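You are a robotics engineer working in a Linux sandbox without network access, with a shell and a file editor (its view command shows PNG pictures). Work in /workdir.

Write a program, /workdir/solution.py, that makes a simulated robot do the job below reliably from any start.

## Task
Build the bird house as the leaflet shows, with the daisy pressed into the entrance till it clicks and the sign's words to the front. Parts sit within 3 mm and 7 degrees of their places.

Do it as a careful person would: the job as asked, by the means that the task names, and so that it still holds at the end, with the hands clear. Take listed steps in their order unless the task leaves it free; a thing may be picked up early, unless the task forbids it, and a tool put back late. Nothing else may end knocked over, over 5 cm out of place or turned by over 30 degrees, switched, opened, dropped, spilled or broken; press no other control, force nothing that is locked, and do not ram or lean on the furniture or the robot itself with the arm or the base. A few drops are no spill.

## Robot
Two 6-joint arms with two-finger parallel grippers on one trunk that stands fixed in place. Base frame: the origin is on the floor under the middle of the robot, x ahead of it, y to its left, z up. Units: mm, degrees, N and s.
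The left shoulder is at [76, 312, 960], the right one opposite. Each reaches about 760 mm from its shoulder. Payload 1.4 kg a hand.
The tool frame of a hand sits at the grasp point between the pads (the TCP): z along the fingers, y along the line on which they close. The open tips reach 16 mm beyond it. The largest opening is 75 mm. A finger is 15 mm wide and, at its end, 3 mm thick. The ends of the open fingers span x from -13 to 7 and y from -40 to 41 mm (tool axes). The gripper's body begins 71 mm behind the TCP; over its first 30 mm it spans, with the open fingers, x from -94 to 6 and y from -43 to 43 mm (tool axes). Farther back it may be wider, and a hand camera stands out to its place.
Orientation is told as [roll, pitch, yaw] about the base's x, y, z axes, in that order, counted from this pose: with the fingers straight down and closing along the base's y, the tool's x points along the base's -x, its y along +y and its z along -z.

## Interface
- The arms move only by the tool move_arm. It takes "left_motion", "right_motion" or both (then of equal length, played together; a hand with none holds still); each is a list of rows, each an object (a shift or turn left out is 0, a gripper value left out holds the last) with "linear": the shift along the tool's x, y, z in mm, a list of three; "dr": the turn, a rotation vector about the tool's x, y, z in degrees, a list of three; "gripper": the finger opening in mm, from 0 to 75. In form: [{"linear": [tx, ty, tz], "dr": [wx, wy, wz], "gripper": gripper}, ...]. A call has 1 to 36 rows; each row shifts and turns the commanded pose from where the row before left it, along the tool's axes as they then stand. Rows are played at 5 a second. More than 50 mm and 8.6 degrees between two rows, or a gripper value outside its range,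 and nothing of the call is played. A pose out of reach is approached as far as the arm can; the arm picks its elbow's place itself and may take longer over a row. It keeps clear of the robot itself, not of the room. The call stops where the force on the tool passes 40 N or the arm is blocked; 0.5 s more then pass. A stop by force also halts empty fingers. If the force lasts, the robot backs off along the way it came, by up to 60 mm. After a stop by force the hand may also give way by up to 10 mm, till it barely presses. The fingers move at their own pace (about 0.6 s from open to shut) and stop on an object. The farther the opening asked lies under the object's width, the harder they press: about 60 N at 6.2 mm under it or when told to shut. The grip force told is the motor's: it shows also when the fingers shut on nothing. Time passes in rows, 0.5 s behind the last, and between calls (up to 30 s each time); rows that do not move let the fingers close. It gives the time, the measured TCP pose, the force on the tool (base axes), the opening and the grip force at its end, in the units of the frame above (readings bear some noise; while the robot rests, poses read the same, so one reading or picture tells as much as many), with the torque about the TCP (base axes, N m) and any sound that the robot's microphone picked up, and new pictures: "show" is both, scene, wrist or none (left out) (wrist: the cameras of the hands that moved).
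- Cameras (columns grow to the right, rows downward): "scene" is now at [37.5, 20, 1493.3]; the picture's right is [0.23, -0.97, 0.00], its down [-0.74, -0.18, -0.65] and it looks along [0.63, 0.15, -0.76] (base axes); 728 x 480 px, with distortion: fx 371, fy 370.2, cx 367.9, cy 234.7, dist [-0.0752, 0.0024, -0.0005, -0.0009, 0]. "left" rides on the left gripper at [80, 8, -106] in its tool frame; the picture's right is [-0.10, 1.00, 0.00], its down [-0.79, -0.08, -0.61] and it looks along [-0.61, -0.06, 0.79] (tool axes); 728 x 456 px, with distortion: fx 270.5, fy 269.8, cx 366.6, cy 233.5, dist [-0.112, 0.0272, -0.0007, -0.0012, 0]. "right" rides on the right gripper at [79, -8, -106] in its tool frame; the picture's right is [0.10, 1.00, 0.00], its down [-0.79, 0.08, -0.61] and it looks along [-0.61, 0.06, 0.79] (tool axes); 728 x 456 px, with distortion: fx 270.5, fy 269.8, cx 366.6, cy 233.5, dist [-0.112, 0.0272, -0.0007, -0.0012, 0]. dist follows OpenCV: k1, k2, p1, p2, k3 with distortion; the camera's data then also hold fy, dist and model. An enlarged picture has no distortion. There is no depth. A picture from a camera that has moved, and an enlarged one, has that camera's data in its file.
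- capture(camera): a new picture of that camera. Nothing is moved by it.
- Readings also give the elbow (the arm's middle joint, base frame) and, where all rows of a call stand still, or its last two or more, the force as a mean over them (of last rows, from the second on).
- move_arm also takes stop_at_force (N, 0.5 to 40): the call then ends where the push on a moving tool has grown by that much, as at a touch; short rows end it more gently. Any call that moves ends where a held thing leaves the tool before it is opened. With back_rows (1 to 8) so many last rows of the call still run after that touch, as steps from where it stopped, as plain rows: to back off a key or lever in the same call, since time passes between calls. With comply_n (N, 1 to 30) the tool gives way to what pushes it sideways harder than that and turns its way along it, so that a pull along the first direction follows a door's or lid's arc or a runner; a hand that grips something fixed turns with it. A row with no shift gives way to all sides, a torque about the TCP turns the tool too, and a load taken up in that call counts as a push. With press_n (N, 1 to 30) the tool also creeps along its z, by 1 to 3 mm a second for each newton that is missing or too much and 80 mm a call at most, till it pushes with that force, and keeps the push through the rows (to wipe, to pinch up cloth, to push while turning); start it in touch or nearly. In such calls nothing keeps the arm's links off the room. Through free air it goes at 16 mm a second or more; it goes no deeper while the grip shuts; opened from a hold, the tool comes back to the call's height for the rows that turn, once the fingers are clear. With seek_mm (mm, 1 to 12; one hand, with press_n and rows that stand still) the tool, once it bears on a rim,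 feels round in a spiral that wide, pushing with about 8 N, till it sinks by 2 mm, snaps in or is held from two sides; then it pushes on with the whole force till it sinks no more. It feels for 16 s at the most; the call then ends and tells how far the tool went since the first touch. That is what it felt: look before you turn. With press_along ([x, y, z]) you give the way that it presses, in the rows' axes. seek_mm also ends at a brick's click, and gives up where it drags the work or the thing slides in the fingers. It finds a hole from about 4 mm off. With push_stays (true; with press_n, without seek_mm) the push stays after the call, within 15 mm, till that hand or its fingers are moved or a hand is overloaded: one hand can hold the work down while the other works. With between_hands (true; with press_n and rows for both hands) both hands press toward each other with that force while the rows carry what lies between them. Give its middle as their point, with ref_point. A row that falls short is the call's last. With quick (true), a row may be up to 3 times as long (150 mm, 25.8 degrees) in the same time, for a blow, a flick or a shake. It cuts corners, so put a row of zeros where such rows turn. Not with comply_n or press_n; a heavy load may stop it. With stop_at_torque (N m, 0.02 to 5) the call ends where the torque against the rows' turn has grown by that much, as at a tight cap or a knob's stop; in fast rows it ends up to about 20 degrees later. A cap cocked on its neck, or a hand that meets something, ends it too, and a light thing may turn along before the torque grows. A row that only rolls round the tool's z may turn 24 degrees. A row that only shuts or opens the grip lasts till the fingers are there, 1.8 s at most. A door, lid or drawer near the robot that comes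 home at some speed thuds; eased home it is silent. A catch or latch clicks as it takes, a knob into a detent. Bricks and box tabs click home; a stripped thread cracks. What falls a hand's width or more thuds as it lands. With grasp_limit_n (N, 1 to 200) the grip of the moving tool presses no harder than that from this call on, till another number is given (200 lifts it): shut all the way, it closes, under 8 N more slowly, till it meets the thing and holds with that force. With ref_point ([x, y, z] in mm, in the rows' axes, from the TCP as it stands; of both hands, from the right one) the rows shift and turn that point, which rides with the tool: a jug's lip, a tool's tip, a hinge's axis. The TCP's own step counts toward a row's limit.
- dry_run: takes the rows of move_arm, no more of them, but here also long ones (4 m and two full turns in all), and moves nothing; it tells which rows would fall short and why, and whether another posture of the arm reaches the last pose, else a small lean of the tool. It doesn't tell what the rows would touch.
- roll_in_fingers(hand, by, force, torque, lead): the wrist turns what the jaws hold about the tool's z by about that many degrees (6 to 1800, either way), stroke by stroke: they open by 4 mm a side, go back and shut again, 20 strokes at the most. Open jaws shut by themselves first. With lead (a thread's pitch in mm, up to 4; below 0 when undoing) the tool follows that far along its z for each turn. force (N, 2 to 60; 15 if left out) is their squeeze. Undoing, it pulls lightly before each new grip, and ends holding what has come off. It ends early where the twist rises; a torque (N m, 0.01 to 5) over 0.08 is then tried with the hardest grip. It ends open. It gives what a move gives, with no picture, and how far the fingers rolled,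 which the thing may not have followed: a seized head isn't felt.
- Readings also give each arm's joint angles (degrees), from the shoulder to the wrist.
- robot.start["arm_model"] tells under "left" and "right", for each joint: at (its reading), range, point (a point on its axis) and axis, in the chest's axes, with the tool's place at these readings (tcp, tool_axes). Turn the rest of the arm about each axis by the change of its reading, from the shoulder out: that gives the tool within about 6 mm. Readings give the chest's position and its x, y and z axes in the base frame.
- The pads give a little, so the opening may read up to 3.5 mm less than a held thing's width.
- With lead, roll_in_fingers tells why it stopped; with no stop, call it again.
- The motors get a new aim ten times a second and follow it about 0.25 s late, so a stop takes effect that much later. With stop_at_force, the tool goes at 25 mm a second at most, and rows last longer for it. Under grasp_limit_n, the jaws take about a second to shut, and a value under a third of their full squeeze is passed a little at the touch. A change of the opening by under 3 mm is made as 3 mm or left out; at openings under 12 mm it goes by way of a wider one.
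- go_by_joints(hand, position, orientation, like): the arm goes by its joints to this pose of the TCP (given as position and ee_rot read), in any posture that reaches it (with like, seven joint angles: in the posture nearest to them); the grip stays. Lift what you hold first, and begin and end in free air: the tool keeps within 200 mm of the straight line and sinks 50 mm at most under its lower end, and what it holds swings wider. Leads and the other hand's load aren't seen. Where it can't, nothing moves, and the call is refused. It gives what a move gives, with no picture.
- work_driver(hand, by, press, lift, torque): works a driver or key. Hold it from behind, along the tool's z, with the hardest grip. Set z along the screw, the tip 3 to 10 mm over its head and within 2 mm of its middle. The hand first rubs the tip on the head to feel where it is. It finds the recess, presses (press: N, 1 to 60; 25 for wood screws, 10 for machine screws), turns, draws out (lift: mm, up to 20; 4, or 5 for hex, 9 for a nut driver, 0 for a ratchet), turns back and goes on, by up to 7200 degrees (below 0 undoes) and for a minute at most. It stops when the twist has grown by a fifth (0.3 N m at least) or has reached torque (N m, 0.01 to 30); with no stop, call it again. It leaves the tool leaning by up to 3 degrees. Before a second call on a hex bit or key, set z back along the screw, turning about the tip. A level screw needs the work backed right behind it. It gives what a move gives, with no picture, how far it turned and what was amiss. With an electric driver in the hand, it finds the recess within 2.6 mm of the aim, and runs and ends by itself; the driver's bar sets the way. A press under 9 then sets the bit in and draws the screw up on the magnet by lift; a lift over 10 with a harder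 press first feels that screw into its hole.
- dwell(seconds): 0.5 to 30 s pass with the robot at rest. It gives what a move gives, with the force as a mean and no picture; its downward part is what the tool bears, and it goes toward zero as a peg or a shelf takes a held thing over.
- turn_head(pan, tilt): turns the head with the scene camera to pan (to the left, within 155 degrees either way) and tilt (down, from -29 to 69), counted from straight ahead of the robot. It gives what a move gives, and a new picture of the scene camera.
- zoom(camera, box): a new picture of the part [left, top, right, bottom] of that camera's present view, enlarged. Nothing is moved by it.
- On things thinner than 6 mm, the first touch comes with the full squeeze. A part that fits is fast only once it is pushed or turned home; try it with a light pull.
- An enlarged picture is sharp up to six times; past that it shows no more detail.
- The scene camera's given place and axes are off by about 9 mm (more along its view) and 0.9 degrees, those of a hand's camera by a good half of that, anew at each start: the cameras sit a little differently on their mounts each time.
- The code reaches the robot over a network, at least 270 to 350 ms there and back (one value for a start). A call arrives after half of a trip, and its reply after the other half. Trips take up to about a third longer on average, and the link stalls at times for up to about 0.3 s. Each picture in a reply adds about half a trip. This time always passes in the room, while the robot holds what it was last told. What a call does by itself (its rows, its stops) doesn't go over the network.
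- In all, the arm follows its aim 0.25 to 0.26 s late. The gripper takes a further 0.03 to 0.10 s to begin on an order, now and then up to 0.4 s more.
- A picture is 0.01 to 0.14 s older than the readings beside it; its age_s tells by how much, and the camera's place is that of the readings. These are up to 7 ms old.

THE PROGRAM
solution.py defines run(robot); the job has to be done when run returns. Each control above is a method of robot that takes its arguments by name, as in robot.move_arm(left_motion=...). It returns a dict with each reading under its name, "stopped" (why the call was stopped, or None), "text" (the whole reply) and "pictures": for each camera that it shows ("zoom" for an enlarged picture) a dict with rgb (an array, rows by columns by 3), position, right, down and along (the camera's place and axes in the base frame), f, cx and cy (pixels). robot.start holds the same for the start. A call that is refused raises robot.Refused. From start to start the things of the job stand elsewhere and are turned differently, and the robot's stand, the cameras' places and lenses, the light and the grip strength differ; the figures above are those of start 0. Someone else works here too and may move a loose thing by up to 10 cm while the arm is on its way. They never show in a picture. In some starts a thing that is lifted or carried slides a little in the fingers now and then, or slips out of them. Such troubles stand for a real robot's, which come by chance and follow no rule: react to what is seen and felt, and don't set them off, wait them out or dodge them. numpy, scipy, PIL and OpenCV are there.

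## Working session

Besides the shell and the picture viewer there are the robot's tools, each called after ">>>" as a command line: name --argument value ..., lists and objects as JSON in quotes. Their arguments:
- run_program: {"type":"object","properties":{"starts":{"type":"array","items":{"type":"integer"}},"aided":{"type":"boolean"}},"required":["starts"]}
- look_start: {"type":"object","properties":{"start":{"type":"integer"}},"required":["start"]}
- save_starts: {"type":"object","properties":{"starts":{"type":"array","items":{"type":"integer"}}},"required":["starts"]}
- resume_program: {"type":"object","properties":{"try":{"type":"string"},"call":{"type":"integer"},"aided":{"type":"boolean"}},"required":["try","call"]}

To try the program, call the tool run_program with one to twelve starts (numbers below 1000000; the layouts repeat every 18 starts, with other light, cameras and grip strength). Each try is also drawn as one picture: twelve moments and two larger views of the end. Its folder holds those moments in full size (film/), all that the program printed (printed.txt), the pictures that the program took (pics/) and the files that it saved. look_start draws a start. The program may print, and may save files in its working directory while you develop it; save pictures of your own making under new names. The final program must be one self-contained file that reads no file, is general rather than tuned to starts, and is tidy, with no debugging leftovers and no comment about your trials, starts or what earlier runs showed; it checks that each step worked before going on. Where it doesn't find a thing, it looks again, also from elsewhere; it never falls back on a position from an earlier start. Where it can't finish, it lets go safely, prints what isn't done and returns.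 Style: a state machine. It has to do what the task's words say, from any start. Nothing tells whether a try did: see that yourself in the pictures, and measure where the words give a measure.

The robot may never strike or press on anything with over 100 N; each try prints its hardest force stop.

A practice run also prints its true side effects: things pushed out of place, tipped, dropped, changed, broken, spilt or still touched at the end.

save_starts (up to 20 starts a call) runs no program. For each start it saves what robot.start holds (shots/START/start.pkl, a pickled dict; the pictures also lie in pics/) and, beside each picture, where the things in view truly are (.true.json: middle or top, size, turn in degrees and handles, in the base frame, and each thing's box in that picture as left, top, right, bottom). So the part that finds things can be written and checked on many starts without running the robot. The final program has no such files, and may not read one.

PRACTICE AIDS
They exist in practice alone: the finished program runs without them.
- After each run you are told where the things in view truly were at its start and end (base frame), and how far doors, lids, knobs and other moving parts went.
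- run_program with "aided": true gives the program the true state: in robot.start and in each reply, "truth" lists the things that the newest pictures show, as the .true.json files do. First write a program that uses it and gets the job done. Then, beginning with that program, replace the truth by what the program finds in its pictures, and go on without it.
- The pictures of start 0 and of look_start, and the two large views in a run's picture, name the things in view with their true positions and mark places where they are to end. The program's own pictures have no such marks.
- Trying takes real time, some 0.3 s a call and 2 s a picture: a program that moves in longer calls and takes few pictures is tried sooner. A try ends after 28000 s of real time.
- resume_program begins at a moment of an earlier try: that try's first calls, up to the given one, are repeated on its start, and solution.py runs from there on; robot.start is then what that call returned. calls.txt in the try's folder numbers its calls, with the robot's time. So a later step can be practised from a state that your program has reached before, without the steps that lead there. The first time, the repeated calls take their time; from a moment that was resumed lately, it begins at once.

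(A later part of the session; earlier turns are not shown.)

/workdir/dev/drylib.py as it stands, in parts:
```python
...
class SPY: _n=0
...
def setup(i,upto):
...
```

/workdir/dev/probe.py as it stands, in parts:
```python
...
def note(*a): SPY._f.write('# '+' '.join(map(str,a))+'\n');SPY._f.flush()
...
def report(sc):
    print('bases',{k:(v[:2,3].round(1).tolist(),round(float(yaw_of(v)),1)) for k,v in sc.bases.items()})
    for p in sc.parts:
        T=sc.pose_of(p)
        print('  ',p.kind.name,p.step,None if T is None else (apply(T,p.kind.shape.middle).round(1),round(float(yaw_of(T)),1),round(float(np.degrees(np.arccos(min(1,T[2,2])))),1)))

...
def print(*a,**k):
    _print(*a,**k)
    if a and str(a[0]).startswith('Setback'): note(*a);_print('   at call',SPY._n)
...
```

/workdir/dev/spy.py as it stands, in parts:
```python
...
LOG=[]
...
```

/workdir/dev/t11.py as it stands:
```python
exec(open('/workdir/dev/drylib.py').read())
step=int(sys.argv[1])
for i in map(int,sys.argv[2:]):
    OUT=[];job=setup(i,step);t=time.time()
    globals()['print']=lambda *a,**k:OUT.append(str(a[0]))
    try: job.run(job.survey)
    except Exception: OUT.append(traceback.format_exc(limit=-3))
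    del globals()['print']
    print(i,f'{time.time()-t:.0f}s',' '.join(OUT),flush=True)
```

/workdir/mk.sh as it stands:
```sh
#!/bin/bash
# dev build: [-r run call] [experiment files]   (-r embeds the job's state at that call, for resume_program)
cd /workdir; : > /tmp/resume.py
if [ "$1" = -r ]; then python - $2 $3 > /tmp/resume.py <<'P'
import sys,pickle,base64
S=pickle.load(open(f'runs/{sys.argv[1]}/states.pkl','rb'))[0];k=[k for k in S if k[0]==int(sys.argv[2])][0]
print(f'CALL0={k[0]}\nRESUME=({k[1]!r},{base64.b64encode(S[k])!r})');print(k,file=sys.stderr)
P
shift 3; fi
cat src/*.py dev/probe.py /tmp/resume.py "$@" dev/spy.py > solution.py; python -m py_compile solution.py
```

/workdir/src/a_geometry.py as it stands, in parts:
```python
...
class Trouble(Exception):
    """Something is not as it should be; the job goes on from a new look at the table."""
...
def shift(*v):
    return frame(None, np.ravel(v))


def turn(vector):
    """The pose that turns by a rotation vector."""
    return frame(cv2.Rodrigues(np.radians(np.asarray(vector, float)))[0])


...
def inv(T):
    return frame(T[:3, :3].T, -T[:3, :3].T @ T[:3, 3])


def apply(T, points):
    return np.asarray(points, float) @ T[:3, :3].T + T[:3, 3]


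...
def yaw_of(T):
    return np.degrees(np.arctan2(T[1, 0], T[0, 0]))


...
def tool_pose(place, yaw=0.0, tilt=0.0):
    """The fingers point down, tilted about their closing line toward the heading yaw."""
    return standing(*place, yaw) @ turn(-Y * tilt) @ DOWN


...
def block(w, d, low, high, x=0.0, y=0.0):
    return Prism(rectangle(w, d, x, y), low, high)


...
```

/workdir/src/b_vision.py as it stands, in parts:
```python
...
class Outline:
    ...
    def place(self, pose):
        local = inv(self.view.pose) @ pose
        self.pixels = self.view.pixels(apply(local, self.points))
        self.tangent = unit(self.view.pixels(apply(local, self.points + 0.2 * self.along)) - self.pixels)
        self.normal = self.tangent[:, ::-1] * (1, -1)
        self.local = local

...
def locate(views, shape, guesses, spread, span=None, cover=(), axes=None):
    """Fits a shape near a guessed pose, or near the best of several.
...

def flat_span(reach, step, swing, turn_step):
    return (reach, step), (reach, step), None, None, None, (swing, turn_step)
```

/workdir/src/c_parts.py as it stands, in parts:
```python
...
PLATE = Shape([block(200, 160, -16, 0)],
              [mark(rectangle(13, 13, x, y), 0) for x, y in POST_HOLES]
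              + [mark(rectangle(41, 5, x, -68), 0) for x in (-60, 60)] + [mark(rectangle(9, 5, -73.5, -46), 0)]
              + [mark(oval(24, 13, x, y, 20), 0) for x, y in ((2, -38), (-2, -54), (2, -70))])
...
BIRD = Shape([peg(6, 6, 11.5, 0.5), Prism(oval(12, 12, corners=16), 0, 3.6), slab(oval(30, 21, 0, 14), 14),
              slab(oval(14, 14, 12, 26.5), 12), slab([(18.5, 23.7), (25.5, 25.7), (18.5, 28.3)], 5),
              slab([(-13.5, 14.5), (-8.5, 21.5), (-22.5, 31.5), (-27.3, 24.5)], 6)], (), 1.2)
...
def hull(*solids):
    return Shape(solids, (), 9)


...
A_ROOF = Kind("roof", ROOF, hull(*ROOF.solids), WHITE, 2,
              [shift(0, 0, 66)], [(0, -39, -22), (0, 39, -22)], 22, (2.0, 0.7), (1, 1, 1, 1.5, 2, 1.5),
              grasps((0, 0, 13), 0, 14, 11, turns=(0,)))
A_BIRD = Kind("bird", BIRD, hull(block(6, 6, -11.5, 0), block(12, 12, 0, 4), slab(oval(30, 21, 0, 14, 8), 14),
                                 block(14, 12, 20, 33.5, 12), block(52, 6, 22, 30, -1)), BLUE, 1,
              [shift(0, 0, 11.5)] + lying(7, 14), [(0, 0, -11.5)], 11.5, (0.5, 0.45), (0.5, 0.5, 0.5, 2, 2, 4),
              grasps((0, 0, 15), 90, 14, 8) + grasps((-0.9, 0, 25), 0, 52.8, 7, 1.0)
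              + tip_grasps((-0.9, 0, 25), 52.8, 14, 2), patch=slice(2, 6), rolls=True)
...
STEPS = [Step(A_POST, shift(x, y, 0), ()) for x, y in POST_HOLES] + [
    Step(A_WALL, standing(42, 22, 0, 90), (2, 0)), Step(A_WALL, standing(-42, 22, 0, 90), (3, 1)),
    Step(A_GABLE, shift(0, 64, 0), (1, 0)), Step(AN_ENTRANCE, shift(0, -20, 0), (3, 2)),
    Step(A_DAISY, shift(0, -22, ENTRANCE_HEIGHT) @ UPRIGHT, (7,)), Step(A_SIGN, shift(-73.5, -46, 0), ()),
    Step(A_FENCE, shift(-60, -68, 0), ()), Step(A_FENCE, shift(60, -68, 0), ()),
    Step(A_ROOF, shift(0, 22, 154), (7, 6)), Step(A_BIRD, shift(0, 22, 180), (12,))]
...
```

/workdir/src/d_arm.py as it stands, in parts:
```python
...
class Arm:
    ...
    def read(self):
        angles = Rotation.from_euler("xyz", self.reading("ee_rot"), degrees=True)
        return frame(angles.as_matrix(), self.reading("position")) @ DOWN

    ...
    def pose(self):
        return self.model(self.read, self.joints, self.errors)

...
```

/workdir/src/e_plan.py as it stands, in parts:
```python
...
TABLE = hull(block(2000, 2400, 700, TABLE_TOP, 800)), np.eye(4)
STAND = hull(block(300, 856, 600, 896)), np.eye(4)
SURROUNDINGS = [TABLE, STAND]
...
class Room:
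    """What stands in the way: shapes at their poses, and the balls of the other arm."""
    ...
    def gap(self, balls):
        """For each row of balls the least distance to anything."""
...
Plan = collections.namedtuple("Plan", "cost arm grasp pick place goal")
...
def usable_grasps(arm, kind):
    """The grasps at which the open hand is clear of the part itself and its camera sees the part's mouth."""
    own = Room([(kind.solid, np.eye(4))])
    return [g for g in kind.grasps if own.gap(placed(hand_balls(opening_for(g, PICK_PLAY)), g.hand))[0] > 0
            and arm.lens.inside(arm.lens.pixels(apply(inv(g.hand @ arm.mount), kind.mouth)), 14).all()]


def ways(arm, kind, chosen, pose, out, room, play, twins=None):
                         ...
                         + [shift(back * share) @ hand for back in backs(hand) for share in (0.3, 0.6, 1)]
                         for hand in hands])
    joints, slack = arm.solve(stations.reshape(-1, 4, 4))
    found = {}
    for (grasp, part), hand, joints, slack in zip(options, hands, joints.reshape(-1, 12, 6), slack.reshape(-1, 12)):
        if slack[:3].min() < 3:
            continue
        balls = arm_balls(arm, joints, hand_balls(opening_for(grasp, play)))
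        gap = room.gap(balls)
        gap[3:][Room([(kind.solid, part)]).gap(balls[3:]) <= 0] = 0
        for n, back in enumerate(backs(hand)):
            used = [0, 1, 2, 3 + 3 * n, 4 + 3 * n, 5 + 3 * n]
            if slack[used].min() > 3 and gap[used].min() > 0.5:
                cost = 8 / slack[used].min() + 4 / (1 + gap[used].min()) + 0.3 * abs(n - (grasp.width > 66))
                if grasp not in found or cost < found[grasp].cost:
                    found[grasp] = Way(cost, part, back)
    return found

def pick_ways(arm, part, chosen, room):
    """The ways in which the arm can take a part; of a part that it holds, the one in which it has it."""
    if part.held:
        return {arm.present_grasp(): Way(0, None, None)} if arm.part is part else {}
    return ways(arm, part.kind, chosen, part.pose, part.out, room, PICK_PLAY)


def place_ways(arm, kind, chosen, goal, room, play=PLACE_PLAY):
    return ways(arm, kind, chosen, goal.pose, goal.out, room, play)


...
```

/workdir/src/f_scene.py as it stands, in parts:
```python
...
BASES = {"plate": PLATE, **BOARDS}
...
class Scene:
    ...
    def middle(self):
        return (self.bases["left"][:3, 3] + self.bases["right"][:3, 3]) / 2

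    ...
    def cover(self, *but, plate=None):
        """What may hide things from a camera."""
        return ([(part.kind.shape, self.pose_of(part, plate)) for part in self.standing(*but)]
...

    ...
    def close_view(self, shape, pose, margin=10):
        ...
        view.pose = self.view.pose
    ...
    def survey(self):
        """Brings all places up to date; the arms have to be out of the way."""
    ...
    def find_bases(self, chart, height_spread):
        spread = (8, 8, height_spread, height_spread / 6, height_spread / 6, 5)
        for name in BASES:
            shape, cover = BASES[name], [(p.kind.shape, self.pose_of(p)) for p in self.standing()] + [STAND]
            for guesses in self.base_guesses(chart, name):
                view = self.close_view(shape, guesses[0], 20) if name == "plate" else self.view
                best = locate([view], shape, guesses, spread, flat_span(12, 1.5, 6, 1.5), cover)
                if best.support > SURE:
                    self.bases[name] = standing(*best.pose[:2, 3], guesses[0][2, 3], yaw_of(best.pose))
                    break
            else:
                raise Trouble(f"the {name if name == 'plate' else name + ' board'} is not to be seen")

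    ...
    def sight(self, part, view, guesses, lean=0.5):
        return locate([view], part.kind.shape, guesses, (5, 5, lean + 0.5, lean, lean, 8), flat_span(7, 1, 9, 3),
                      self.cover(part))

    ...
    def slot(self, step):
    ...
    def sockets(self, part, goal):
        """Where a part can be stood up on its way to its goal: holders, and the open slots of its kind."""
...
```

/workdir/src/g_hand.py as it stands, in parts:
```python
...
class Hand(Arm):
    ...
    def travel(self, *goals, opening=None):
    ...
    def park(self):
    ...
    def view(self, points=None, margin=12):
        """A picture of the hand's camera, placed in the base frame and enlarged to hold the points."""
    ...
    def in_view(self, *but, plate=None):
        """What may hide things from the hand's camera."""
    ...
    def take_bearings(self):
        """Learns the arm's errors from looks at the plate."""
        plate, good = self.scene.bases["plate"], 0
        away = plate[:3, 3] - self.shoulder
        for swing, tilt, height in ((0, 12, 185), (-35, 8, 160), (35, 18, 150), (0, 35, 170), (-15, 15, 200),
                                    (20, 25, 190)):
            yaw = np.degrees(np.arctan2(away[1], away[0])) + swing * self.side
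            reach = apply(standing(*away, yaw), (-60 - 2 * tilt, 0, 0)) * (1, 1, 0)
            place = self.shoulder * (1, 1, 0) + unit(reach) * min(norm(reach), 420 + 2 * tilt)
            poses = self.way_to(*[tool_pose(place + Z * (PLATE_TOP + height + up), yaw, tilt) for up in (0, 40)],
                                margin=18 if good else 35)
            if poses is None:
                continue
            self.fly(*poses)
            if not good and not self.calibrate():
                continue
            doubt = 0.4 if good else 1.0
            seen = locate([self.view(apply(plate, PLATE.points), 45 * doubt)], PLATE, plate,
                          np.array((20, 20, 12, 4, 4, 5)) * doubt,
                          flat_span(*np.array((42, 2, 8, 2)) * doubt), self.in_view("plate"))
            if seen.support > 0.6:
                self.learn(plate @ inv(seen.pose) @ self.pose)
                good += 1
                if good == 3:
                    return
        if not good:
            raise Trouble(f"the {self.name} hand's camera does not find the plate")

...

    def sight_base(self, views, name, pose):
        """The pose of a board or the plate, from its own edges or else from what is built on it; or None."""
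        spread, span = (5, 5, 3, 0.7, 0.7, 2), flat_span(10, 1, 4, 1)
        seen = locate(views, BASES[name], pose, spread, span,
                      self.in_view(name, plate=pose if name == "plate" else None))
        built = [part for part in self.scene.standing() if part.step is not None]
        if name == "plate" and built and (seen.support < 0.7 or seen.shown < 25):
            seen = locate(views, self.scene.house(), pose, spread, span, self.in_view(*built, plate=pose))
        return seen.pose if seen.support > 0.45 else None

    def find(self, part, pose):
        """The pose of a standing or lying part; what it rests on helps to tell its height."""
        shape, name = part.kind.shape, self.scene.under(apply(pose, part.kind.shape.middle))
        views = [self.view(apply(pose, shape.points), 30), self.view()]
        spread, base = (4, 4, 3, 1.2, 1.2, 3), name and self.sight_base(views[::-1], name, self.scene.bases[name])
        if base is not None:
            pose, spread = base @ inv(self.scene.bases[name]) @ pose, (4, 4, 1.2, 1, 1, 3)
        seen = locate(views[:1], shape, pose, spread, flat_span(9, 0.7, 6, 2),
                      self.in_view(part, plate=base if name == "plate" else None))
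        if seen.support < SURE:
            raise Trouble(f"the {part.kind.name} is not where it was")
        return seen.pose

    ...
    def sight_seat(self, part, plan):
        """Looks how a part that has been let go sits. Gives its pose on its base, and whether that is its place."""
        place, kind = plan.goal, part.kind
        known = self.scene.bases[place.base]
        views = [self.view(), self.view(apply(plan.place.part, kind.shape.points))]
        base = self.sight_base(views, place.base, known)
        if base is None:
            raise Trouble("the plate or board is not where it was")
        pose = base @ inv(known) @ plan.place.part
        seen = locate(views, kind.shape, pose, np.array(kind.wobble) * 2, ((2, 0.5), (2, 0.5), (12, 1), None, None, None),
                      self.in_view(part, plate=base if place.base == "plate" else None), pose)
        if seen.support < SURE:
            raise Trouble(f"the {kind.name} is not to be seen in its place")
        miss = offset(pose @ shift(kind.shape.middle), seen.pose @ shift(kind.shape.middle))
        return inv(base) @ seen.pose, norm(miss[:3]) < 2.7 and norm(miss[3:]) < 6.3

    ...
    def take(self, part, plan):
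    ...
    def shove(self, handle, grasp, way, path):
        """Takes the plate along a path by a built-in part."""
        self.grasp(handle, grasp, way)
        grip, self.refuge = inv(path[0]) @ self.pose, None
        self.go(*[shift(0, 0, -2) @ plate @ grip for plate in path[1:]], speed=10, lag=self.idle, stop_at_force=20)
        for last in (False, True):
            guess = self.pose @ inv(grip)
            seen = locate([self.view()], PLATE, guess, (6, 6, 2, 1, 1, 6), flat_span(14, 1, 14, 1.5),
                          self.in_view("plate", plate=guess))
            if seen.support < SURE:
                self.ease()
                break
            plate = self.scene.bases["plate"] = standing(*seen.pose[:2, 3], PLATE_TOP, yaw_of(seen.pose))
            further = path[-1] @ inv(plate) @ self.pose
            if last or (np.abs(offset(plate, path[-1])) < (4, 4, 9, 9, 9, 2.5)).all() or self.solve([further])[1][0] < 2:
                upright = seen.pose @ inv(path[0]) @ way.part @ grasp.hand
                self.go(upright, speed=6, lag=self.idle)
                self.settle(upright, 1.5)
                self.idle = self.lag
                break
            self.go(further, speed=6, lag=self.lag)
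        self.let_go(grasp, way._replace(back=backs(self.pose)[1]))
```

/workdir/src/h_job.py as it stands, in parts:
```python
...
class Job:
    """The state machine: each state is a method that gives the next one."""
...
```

View /workdir/dev/v.png

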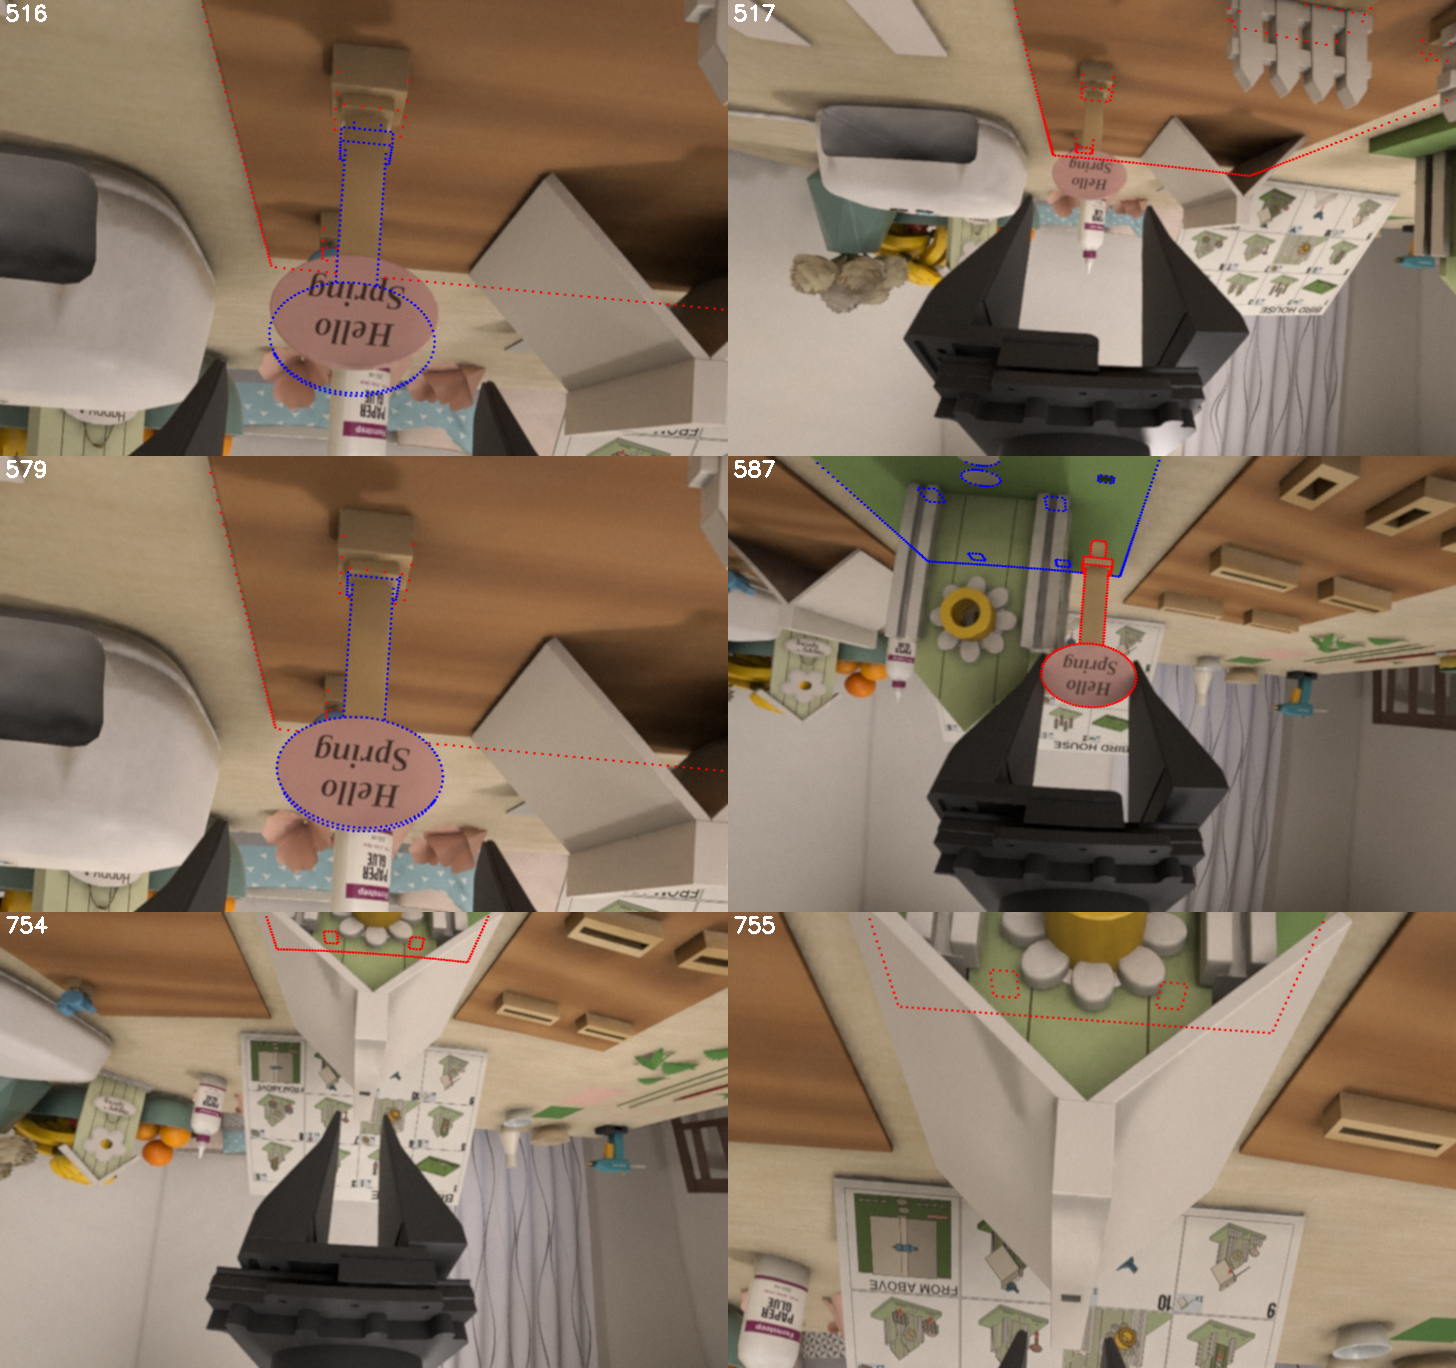

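```bash
cd /workdir; python dev/show.py 020_start0 724 725 733 734 741 742; export OMP_NUM_THREADS=1; cat > dev/t9.py <<'E'
exec(open('/workdir/dev/drylib.py').read())
def names(found):
    d={}
    for g,w in found.items(): d.setdefault((round(g.width),g.cost>=2 and abs(g.tilt)>=40 and g.width>20 and abs(apply(g.hand,(0,0,16))[1])>3 and 'tip' or '',round(yaw_of(g.hand@turn(Z*90))/90)%4),[]).append(g.tilt)
    return {k:sorted(v) for k,v in d.items()}
step=int(sys.argv[1])
for i in map(int,sys.argv[2:]):
    job=setup(i,step);sc=job.scene;kind=STEPS[step].kind
    print('layout',i,'plate',sc.bases['plate'][:2,3],'mid',sc.middle[:2])
    for part in [p for p in sc.parts if p.kind is kind and p.step is None]:
        room=job.hands[0].room(part)
        print(' part',part.pose[:3,3],round(yaw_of(part.pose)),part.pose[2,2],'on board',(inv(sc.bases['right'])@part.pose)[:3,3])
        for h in job.hands: print(' pick',h.name,names(pick_ways(h,part,usable_grasps(h,kind),room)))
    for h in job.hands: print(' place',h.name,names(place_ways(h,kind,usable_grasps(h,kind),sc.slot(step),room)))
    for pl in sc.sockets(part,sc.slot(step)):
        print('  socket',pl.pose[:3,3],round(yaw_of(pl.pose)),[names(place_ways(h,kind,usable_grasps(h,kind),pl,room)) for h in job.hands])
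E
python dev/t9.py 13 1 2 11 13
```

```text
layout 1 plate [430.    55.16] mid [404.06  55.16]
 part [ 447.22 -359.36  763.  ] 107 6.123233995736766e-17 on board [118.46  32.82   7.  ]
 pick left {}
 pick right {(53, 'tip', 0): [90]}
 place left {(14, '', 1): [30, 40, 50, 60, 70, 80, 90], (53, '', 2): [20, 30, 40, 50], (14, '', 3): [-60, -50, -40, -30, -20], (53, 'tip', 2): [40, 50, 60, 60, 70, 70, 80, 80, 90, 90]}
 place right {(14, '', 3): [40, 50, 60, 70, 80, 90], (53, '', 2): [40, 50], (53, 'tip', 2): [40, 50, 60, 60, 70, 70, 80, 80, 90, 90]}
  socket [ 499.07 -339.99  768.  ] -89 [{}, {(14, '', 1): [10, 20, 30, 40, 50], (14, '', 3): [-40, -30, -20, -10, 0, 10], (53, '', 2): [0, 10, 20, 30, 40, 50], (53, 'tip', 2): [40, 50, 60]}]
  socket [ 499.07 -339.99  768.  ] 1 [{}, {(14, '', 1): [0, 10, 20, 30, 40, 50], (53, '', 0): [10, 20, 30, 40, 50], (53, '', 2): [-30, -20, -10, 0, 10], (53, 'tip', 0): [40, 50, 60], (53, 'tip', 2): [-50, -50, -40, -40]}]
  socket [ 499.07 -339.99  768.  ] 91 [{}, {(14, '', 3): [10, 20, 30, 40, 50], (14, '', 1): [-40, -30, -20, -10, 0, 10], (53, '', 0): [0, 10, 20, 30, 40, 50], (53, 'tip', 0): [40, 50, 60]}]
  socket [ 499.07 -339.99  768.  ] -179 [{}, {(14, '', 3): [0, 10, 20, 30, 40, 50], (53, '', 2): [10, 20, 30, 40, 50], (53, '', 0): [-30, -20, -10, 0, 10], (53, 'tip', 2): [40, 50, 60], (53, 'tip', 0): [-50, -50, -40, -40]}]
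layout 2 plate [462.65 100.95] mid [532.65 100.95]
 part [ 674.83 -299.35  767.5 ] -23 1.0 on board [103.28 144.22  11.5 ]
 pick left {}
 pick right {(14, '', 1): [40, 50]}
 place left {(14, '', 1): [40, 50, 60, 70, 80], (53, '', 2): [20, 30, 40, 50], (53, 'tip', 2): [40, 50, 60, 60, 70, 70, 80, 80, 90, 90], (14, '', 3): [-60, -50, -40, -30]}
 place right {(14, '', 3): [50, 60, 70, 80, 90], (53, '', 2): [50], (53, 'tip', 2): [60, 60, 70, 70, 80, 80, 90, 90]}
  socket [ 615.76 -294.01  768.  ] -92 [{}, {(53, '', 2): [20, 30, 40, 50], (53, 'tip', 2): [40, 50, 60]}]
  socket [ 615.76 -294.01  768.  ] -2 [{}, {(14, '', 1): [20, 30, 40, 50]}]
  socket [ 615.76 -294.01  768.  ] 88 [{}, {(53, '', 0): [20, 30, 40, 50], (53, 'tip', 0): [40, 50, 60]}]
  socket [ 615.76 -294.01  768.  ] 178 [{}, {(14, '', 3): [20, 30, 40, 50]}]
layout 11 plate [464.68  -7.65] mid [534.68  -7.65]
 part [ 656.82 -377.63  767.5 ] 24 1.0 on board [ 85.92 125.69  11.5 ]
 pick left {}
 pick right {(14, '', 1): [40, 50], (53, '', 0): [50], (53, 'tip', 0): [50, 60], (53, 'tip', 2): [-50, -40, -40]}
 place left {(14, '', 1): [40, 50, 60, 70, 80, 90], (53, '', 2): [40, 50], (53, 'tip', 2): [40, 50, 60, 60, 70, 70, 80, 80, 90, 90]}
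 place right {(14, '', 3): [40, 50, 60, 70, 80, 90], (53, '', 2): [30, 40, 50], (53, 'tip', 2): [40, 50, 60, 60, 70, 70, 80, 80, 90, 90], (14, '', 1): [-40, -30]}
  socket [ 615.9  -391.01  768.  ] -91 [{}, {(53, '', 2): [20, 30, 40, 50], (53, 'tip', 2): [40, 50, 60]}]
  socket [ 615.9  -391.01  768.  ] -1 [{}, {(14, '', 1): [20, 30, 40, 50]}]
  socket [ 615.9  -391.01  768.  ] 89 [{}, {(53, '', 0): [20, 30, 40, 50], (53, 'tip', 0): [40, 50, 60]}]
  socket [ 615.9  -391.01  768.  ] 179 [{}, {(14, '', 3): [20, 30, 40, 50]}]
layout 13 plate [430.   -51.49] mid [386.4  -51.49]
 part [ 560.99 -417.29  757.  ] 91 6.123233995736765e-17 on board [ 77.68 176.72   1.  ]
 pick left {}
 pick right {}
 place left {(14, '', 1): [40, 50, 60, 70, 80, 90], (53, '', 2): [40, 50], (53, 'tip', 2): [40, 50, 60, 60, 70, 70, 80, 80, 90, 90]}
 place right {(14, '', 3): [30, 40, 50, 60, 70, 80, 90], (53, '', 2): [20, 30, 40, 50], (14, '', 1): [-60, -50, -40, -30, -20], (53, 'tip', 2): [40, 50, 60, 60, 70, 70, 80, 80, 90, 90]}
  socket [ 468.9  -438.01  768.  ] -91 [{}, {(14, '', 1): [10, 20, 30, 40, 50], (14, '', 3): [-40, -30, -20, -10, 0, 10], (53, '', 2): [0, 10, 20, 30, 40, 50], (53, 'tip', 2): [40, 50, 60]}]
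  socket [ 468.9  -438.01  768.  ] -1 [{}, {(14, '', 1): [0, 10, 20, 30, 40, 50], (53, '', 0): [10, 20, 30, 40, 50], (53, '', 2): [-30, -20, -10, 0, 10], (53, 'tip', 0): [40, 50, 60], (53, 'tip', 2): [-50, -50, -40, -40]}]
  socket [ 468.9  -438.01  768.  ] 89 [{}, {(14, '', 3): [10, 20, 30, 40, 50], (14, '', 1): [-40, -30, -20, -10, 0, 10], (53, '', 0): [0, 10, 20, 30, 40, 50], (53, 'tip', 0): [40, 50, 60]}]
  socket [ 468.9  -438.01  768.  ] 179 [{}, {(14, '', 3): [0, 10, 20, 30, 40, 50], (53, '', 2): [10, 20, 30, 40, 50], (53, '', 0): [-30, -20, -10, 0, 10], (53, 'tip', 2): [40, 50, 60], (53, 'tip', 0): [-50, -50, -40, -40]}]
```

View /workdir/dev/v.png

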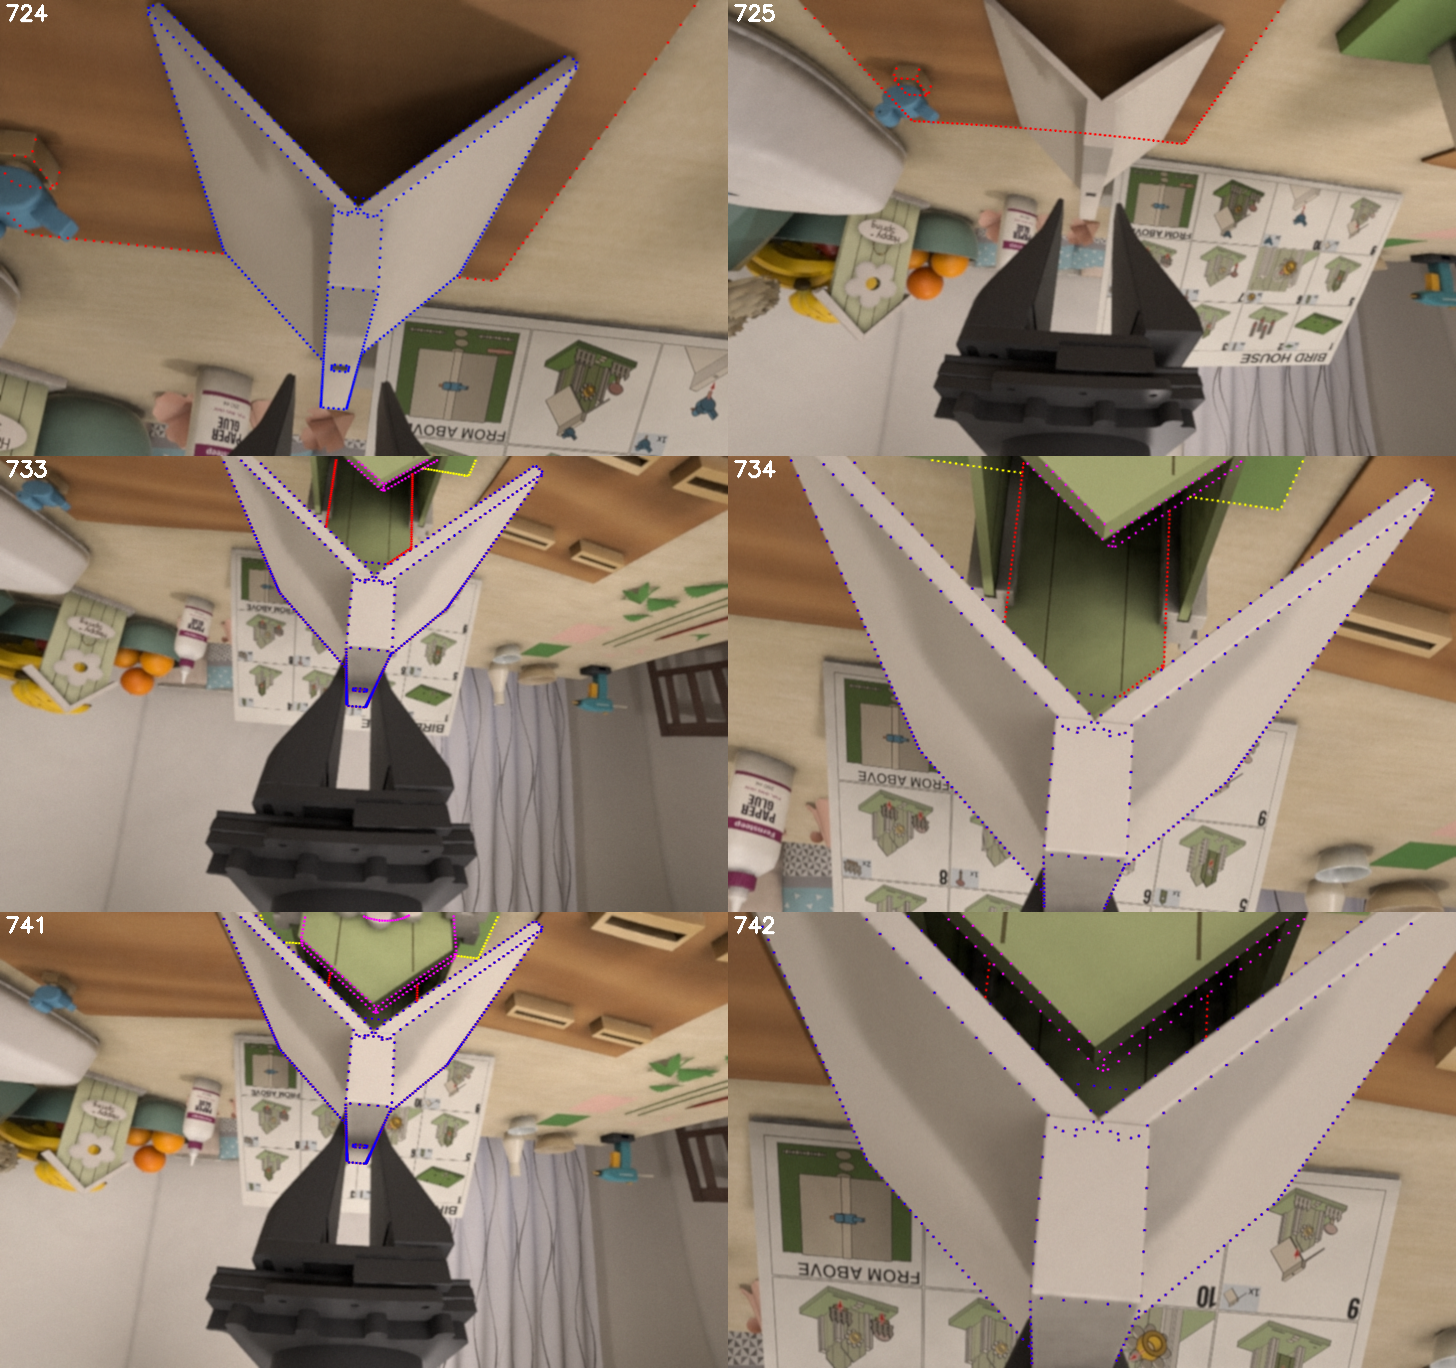

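```bash
cd /workdir; python - <<'E'
import re
def sub(p,*pairs):
    s=open(p).read()
    for a,b in pairs:
        assert a in s,(p,a)
        s=s.replace(a,b)
    open(p,'w').write(s)
sub('src/b_vision.py',('''def flat_span(reach, step, swing, turn_step):
    return (reach, step), (reach, step), None, None, None, (swing, turn_step)''','''def across(view, pose, reach, step, swing, turn_step):
    """The span of shifts across the line of sight to a pose, and of turns about the upright."""
    along = np.abs(np.reshape(pose, (-1, 4, 4))[0, :3, 3] - view.pose[:3, 3]).argmax()
    return *[None if axis == along else (reach, step) for axis in range(3)], None, None, (swing, turn_step)'''))
sub('src/f_scene.py',("flat_span(12, 1.5, 6, 1.5)","across(view, guesses, 12, 1.5, 6, 1.5)"),
 ("""(5, 5, lean + 0.5, lean, lean, 8), flat_span(7, 1, 9, 3),
                      self.cover(part))""","""(5, 5, lean + 0.5, lean, lean, 8),
                      across(view, guesses, 7, 1, 9, 3), self.cover(part))"""))
sub('src/g_hand.py',("""            seen = locate([self.view(apply(plate, PLATE.points), 45 * doubt)], PLATE, plate,
                          np.array((20, 20, 12, 4, 4, 5)) * doubt,
                          flat_span(*np.array((42, 2, 8, 2)) * doubt), self.in_view("plate"))""",
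"""            view = self.view(apply(plate, PLATE.points), 45 * doubt)
            seen = locate([view], PLATE, plate, np.array((20, 20, 12, 4, 4, 5)) * doubt,
                          across(view, plate, *np.array((42, 2, 8, 2)) * doubt), self.in_view("plate"))"""),
('''    def sight_base(self, views, name, pose):''','''    def sight_base(self, views, name, pose, cover=()):'''),
('''flat_span(10, 1, 4, 1)
        seen = locate(views, BASES[name], pose, spread, span,
                      self.in_view(name, plate=pose if name == "plate" else None))''','''across(views[0], pose, 12, 1, 4, 1)
        seen = locate(views, BASES[name], pose, spread, span,
                      [*cover, *self.in_view(name, plate=pose if name == "plate" else None)])'''),
("spread, span, self.in_view(*built, plate=pose))","spread, span, [*cover, *self.in_view(*built, plate=pose)])"),
("flat_span(9, 0.7, 6, 2)","across(views[0], pose, 12, 0.7, 6, 2)"),
("(4, 4, 3, 1.2, 1.2, 3)","(4, 4, 4, 1.2, 1.2, 3)"),
("""            seen = locate([self.view()], PLATE, guess, (6, 6, 2, 1, 1, 6), flat_span(14, 1, 14, 1.5),""",
"""            view = self.view()
            seen = locate([view], PLATE, guess, (6, 6, 2, 1, 1, 6), across(view, guess, 14, 1, 14, 1.5),"""),
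("""        base = self.sight_base(views, place.base, known)
        if base is None:
            raise Trouble("the plate or board is not where it was")
        pose = base""","""        base = self.sight_base(views, place.base, known, [(kind.shape, plan.place.part)])
        base = known if base is None else base
        pose = base"""))
sub('src/e_plan.py',("STAND = hull(block(300, 856, 600, 896)), np.eye(4)","STAND = hull(block(284, 846, 600, 894)), np.eye(4)"),
("        gap = room.gap(balls)\n","        gap = np.minimum(room.gap(balls), Room([STAND]).gap(balls) - 9)\n"))
E
cat > dev/ex10.py <<'E'
def run(robot):
    job=Job(robot);job.survey();job.take_bearings();job.take_bearings();job.survey();sc=job.scene;report(sc)
    L,R=job.hands
    roof=[p for p in sc.parts if p.kind is A_ROOF][0];bird=[p for p in sc.parts if p.kind is A_BIRD][0]
    c=roof.pose[:3,3]
    for d,z,t in ((100,828,58),(75,815,50)):
        try:
            R.travel(tool_pose((c[0]-d,c[1],z),0,t));R.view();R.view([c+(x,y,zz) for x in(-60,) for y in(-30,30) for zz in (-30,30)]);note('roof look')
        except Trouble as e: note(e)
    R.park()
    b=apply(bird.pose,(0,0,12))
    for yaw,t in ((0,45),(-20,30),(25,35)):
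        try:
            R.travel(tool_pose(b,yaw,t)@shift(0,0,-45));v=R.view(apply(bird.pose,BIRD.points),30);note('bird look',SPY._n);LOG.append((SPY._n,'bird',[(v.call,v.pose)],bird.pose,bird.pose,0,None))
        except Trouble as e: note(e)
    R.park()
    picks=pick_ways(R,bird,usable_grasps(R,A_BIRD),R.room(bird));g=min((g for g in picks if g.tilt==40),key=lambda g:g.cost)
    R.take(bird,Plan(0,R,g,picks[g],None,None));note('gap',R.gap,g.width)
    def shot(h):
        P=R.pose@R.hold
        v=h.view(apply(P,BIRD.points),16) if h else sc.close_view(BIRD,P,6)
        LOG.append((SPY._n,'bird',[(v.call,v.pose)],P,P,0,None));note('shot',h and h.name,SPY._n)
    shot(R)
    R.travel(tool_pose((430,0,960),40,40));shot(R)
    P=apply(R.pose@R.hold,(0,0,5))
    for yaw,t,back in ((-50,55,50),(-70,55,50),(-90,55,50),(-60,20,60),(-60,75,50)):
        try:
            L.travel(tool_pose(P,yaw,t)@shift(0,0,-back));shot(L)
        except Trouble as e: note(e)
    L.park()
    for yaw,t in ((40,80),(70,90),(10,90)):
        try:
            R.travel(tool_pose((450,0,1100),yaw,t));shot(None);shot(R)
        except Trouble as e: note(e)
E
./mk.sh dev/ex10.py; export OMP_NUM_THREADS=1; (timeout 500 python dev/t11.py 8 1 13 4 15 16 17 > /tmp/a0 2>&1 &)
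```

```text
(no output)
```

>>> run_program --starts '[0]'

```text
start 0: the program ran to its end; ended at 131 s after 66 calls; force stops 0; side effects: none; picture: runs/021_start0/film.png
truly, at the start (base frame, mm): lawn plate middle [487.0, 36.0, 758.0], turned -91.0 degrees; corner post middle [377.0, 444.0, 812.0], turned -96.0 degrees; corner post middle [370.0, 374.0, 812.0], turned -96.0 degrees; corner post middle [362.0, 304.0, 812.0], turned -96.0 degrees; corner post middle [355.0, 235.0, 812.0], turned -96.0 degrees; side wall middle [462.0, 395.0, 806.0], turned -96.0 degrees; side wall middle [449.0, 265.0, 806.0], turned -96.0 degrees; plain gable middle [572.0, 384.0, 833.0], turned -96.0 degrees; entrance gable middle [558.0, 254.0, 833.0], turned -96.0 degrees; pitched roof middle [573.0, -189.0, 802.0], turned -89.0 degrees; picket fence middle [382.0, -154.0, 782.0], turned -89.0 degrees; picket fence middle [385.0, -254.0, 782.0], turned -89.0 degrees; garden sign middle [467.0, -332.0, 800.0], turned -89.0 degrees; wooden bird middle [582.0, -333.0, 779.0], turned -89.0 degrees; daisy ring middle [467.0, -214.0, 768.0], turned -94.0 degrees; art brush middle [340.0, -540.0, 755.0], turned -90.0 degrees
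truly, at the end (base frame, mm): lawn plate middle [487.0, 36.0, 758.0], turned -91.0 degrees; corner post middle [377.0, 444.0, 812.0], turned -96.0 degrees; corner post middle [370.0, 374.0, 812.0], turned -96.0 degrees; corner post middle [362.0, 304.0, 812.0], turned -96.0 degrees; corner post middle [355.0, 235.0, 812.0], turned -96.0 degrees; side wall middle [462.0, 395.0, 806.0], turned -96.0 degrees; side wall middle [449.0, 265.0, 806.0], turned -96.0 degrees; plain gable middle [572.0, 384.0, 833.0], turned -96.0 degrees; entrance gable middle [558.0, 254.0, 833.0], turned -96.0 degrees; pitched roof middle [573.0, -189.0, 802.0], turned -89.0 degrees; picket fence middle [382.0, -154.0, 782.0], turned -89.0 degrees; picket fence middle [385.0, -254.0, 782.0], turned -89.0 degrees; garden sign middle [467.0, -332.0, 800.0], turned -89.0 degrees; wooden bird middle [582.0, -333.0, 779.0], turned -89.0 degrees; daisy ring middle [467.0, -214.0, 768.0], turned -94.0 degrees; art brush middle [340.0, -540.0, 755.0], turned -90.0 degrees
bases {'plate': ([499.1, 38.3], -90.9), 'left': ([488.7, 331.3], -95.8), 'right': ([505.7, -233.3], -88.7)}
   post None (array([367.5, 237.1, 812.4]), -95.7, 0.0)
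   post None (array([374.8, 306.9, 812.3]), -95.9, 0.1)
   post None (array([382.1, 376.6, 812.3]), -95.9, 0.1)
   post None (array([389.4, 446.5, 812.2]), -96.0, 0.1)
   side wall None (array([461.6, 268. , 806. ]), -95.9, 0.0)
   side wall None (array([475.1, 397.7, 806. ]), -95.9, 0.1)
   plain gable None (array([584.5, 386.2, 833.1]), -95.9, 0.1)
   entrance gable None (array([571. , 256.6, 833. ]), -95.9, 0.1)
   daisy None (array([ 480. , -213.1,  765. ]), 40.8, 0.4)
   sign None (array([ 478.1, -330.5,  800. ]), -88.1, 0.5)
   fence None (array([ 393.8, -152.2,  782.4]), -88.6, 0.5)
   fence None (array([ 396. , -252.3,  782.4]), -88.7, 0.5)
   roof None (array([ 586.4, -188.3,  800.2]), 91.2, 0.7)
   bird None (array([ 593.9, -331.8,  778.1]), -87.4, 1.9)
Traceback (most recent call last):
  File "solution.py", line 2174, in run
    try: _run(SPY)
         ~~~~^^^^^
  File "solution.py", line 2129, in run
    picks=pick_ways(R,bird,usable_grasps(R,A_BIRD),R.room(bird));g=min((g for g in picks if g.tilt==40),key=lambda g:g.cost)
                                                                   ~~~^^^^^^^^^^^^^^^^^^^^^^^^^^^^^^^^^^^^^^^^^^^^^^^^^^^^^^
ValueError: min() iterable argument is empty
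cpu 8.206603211 calls 66 t 131.0
```

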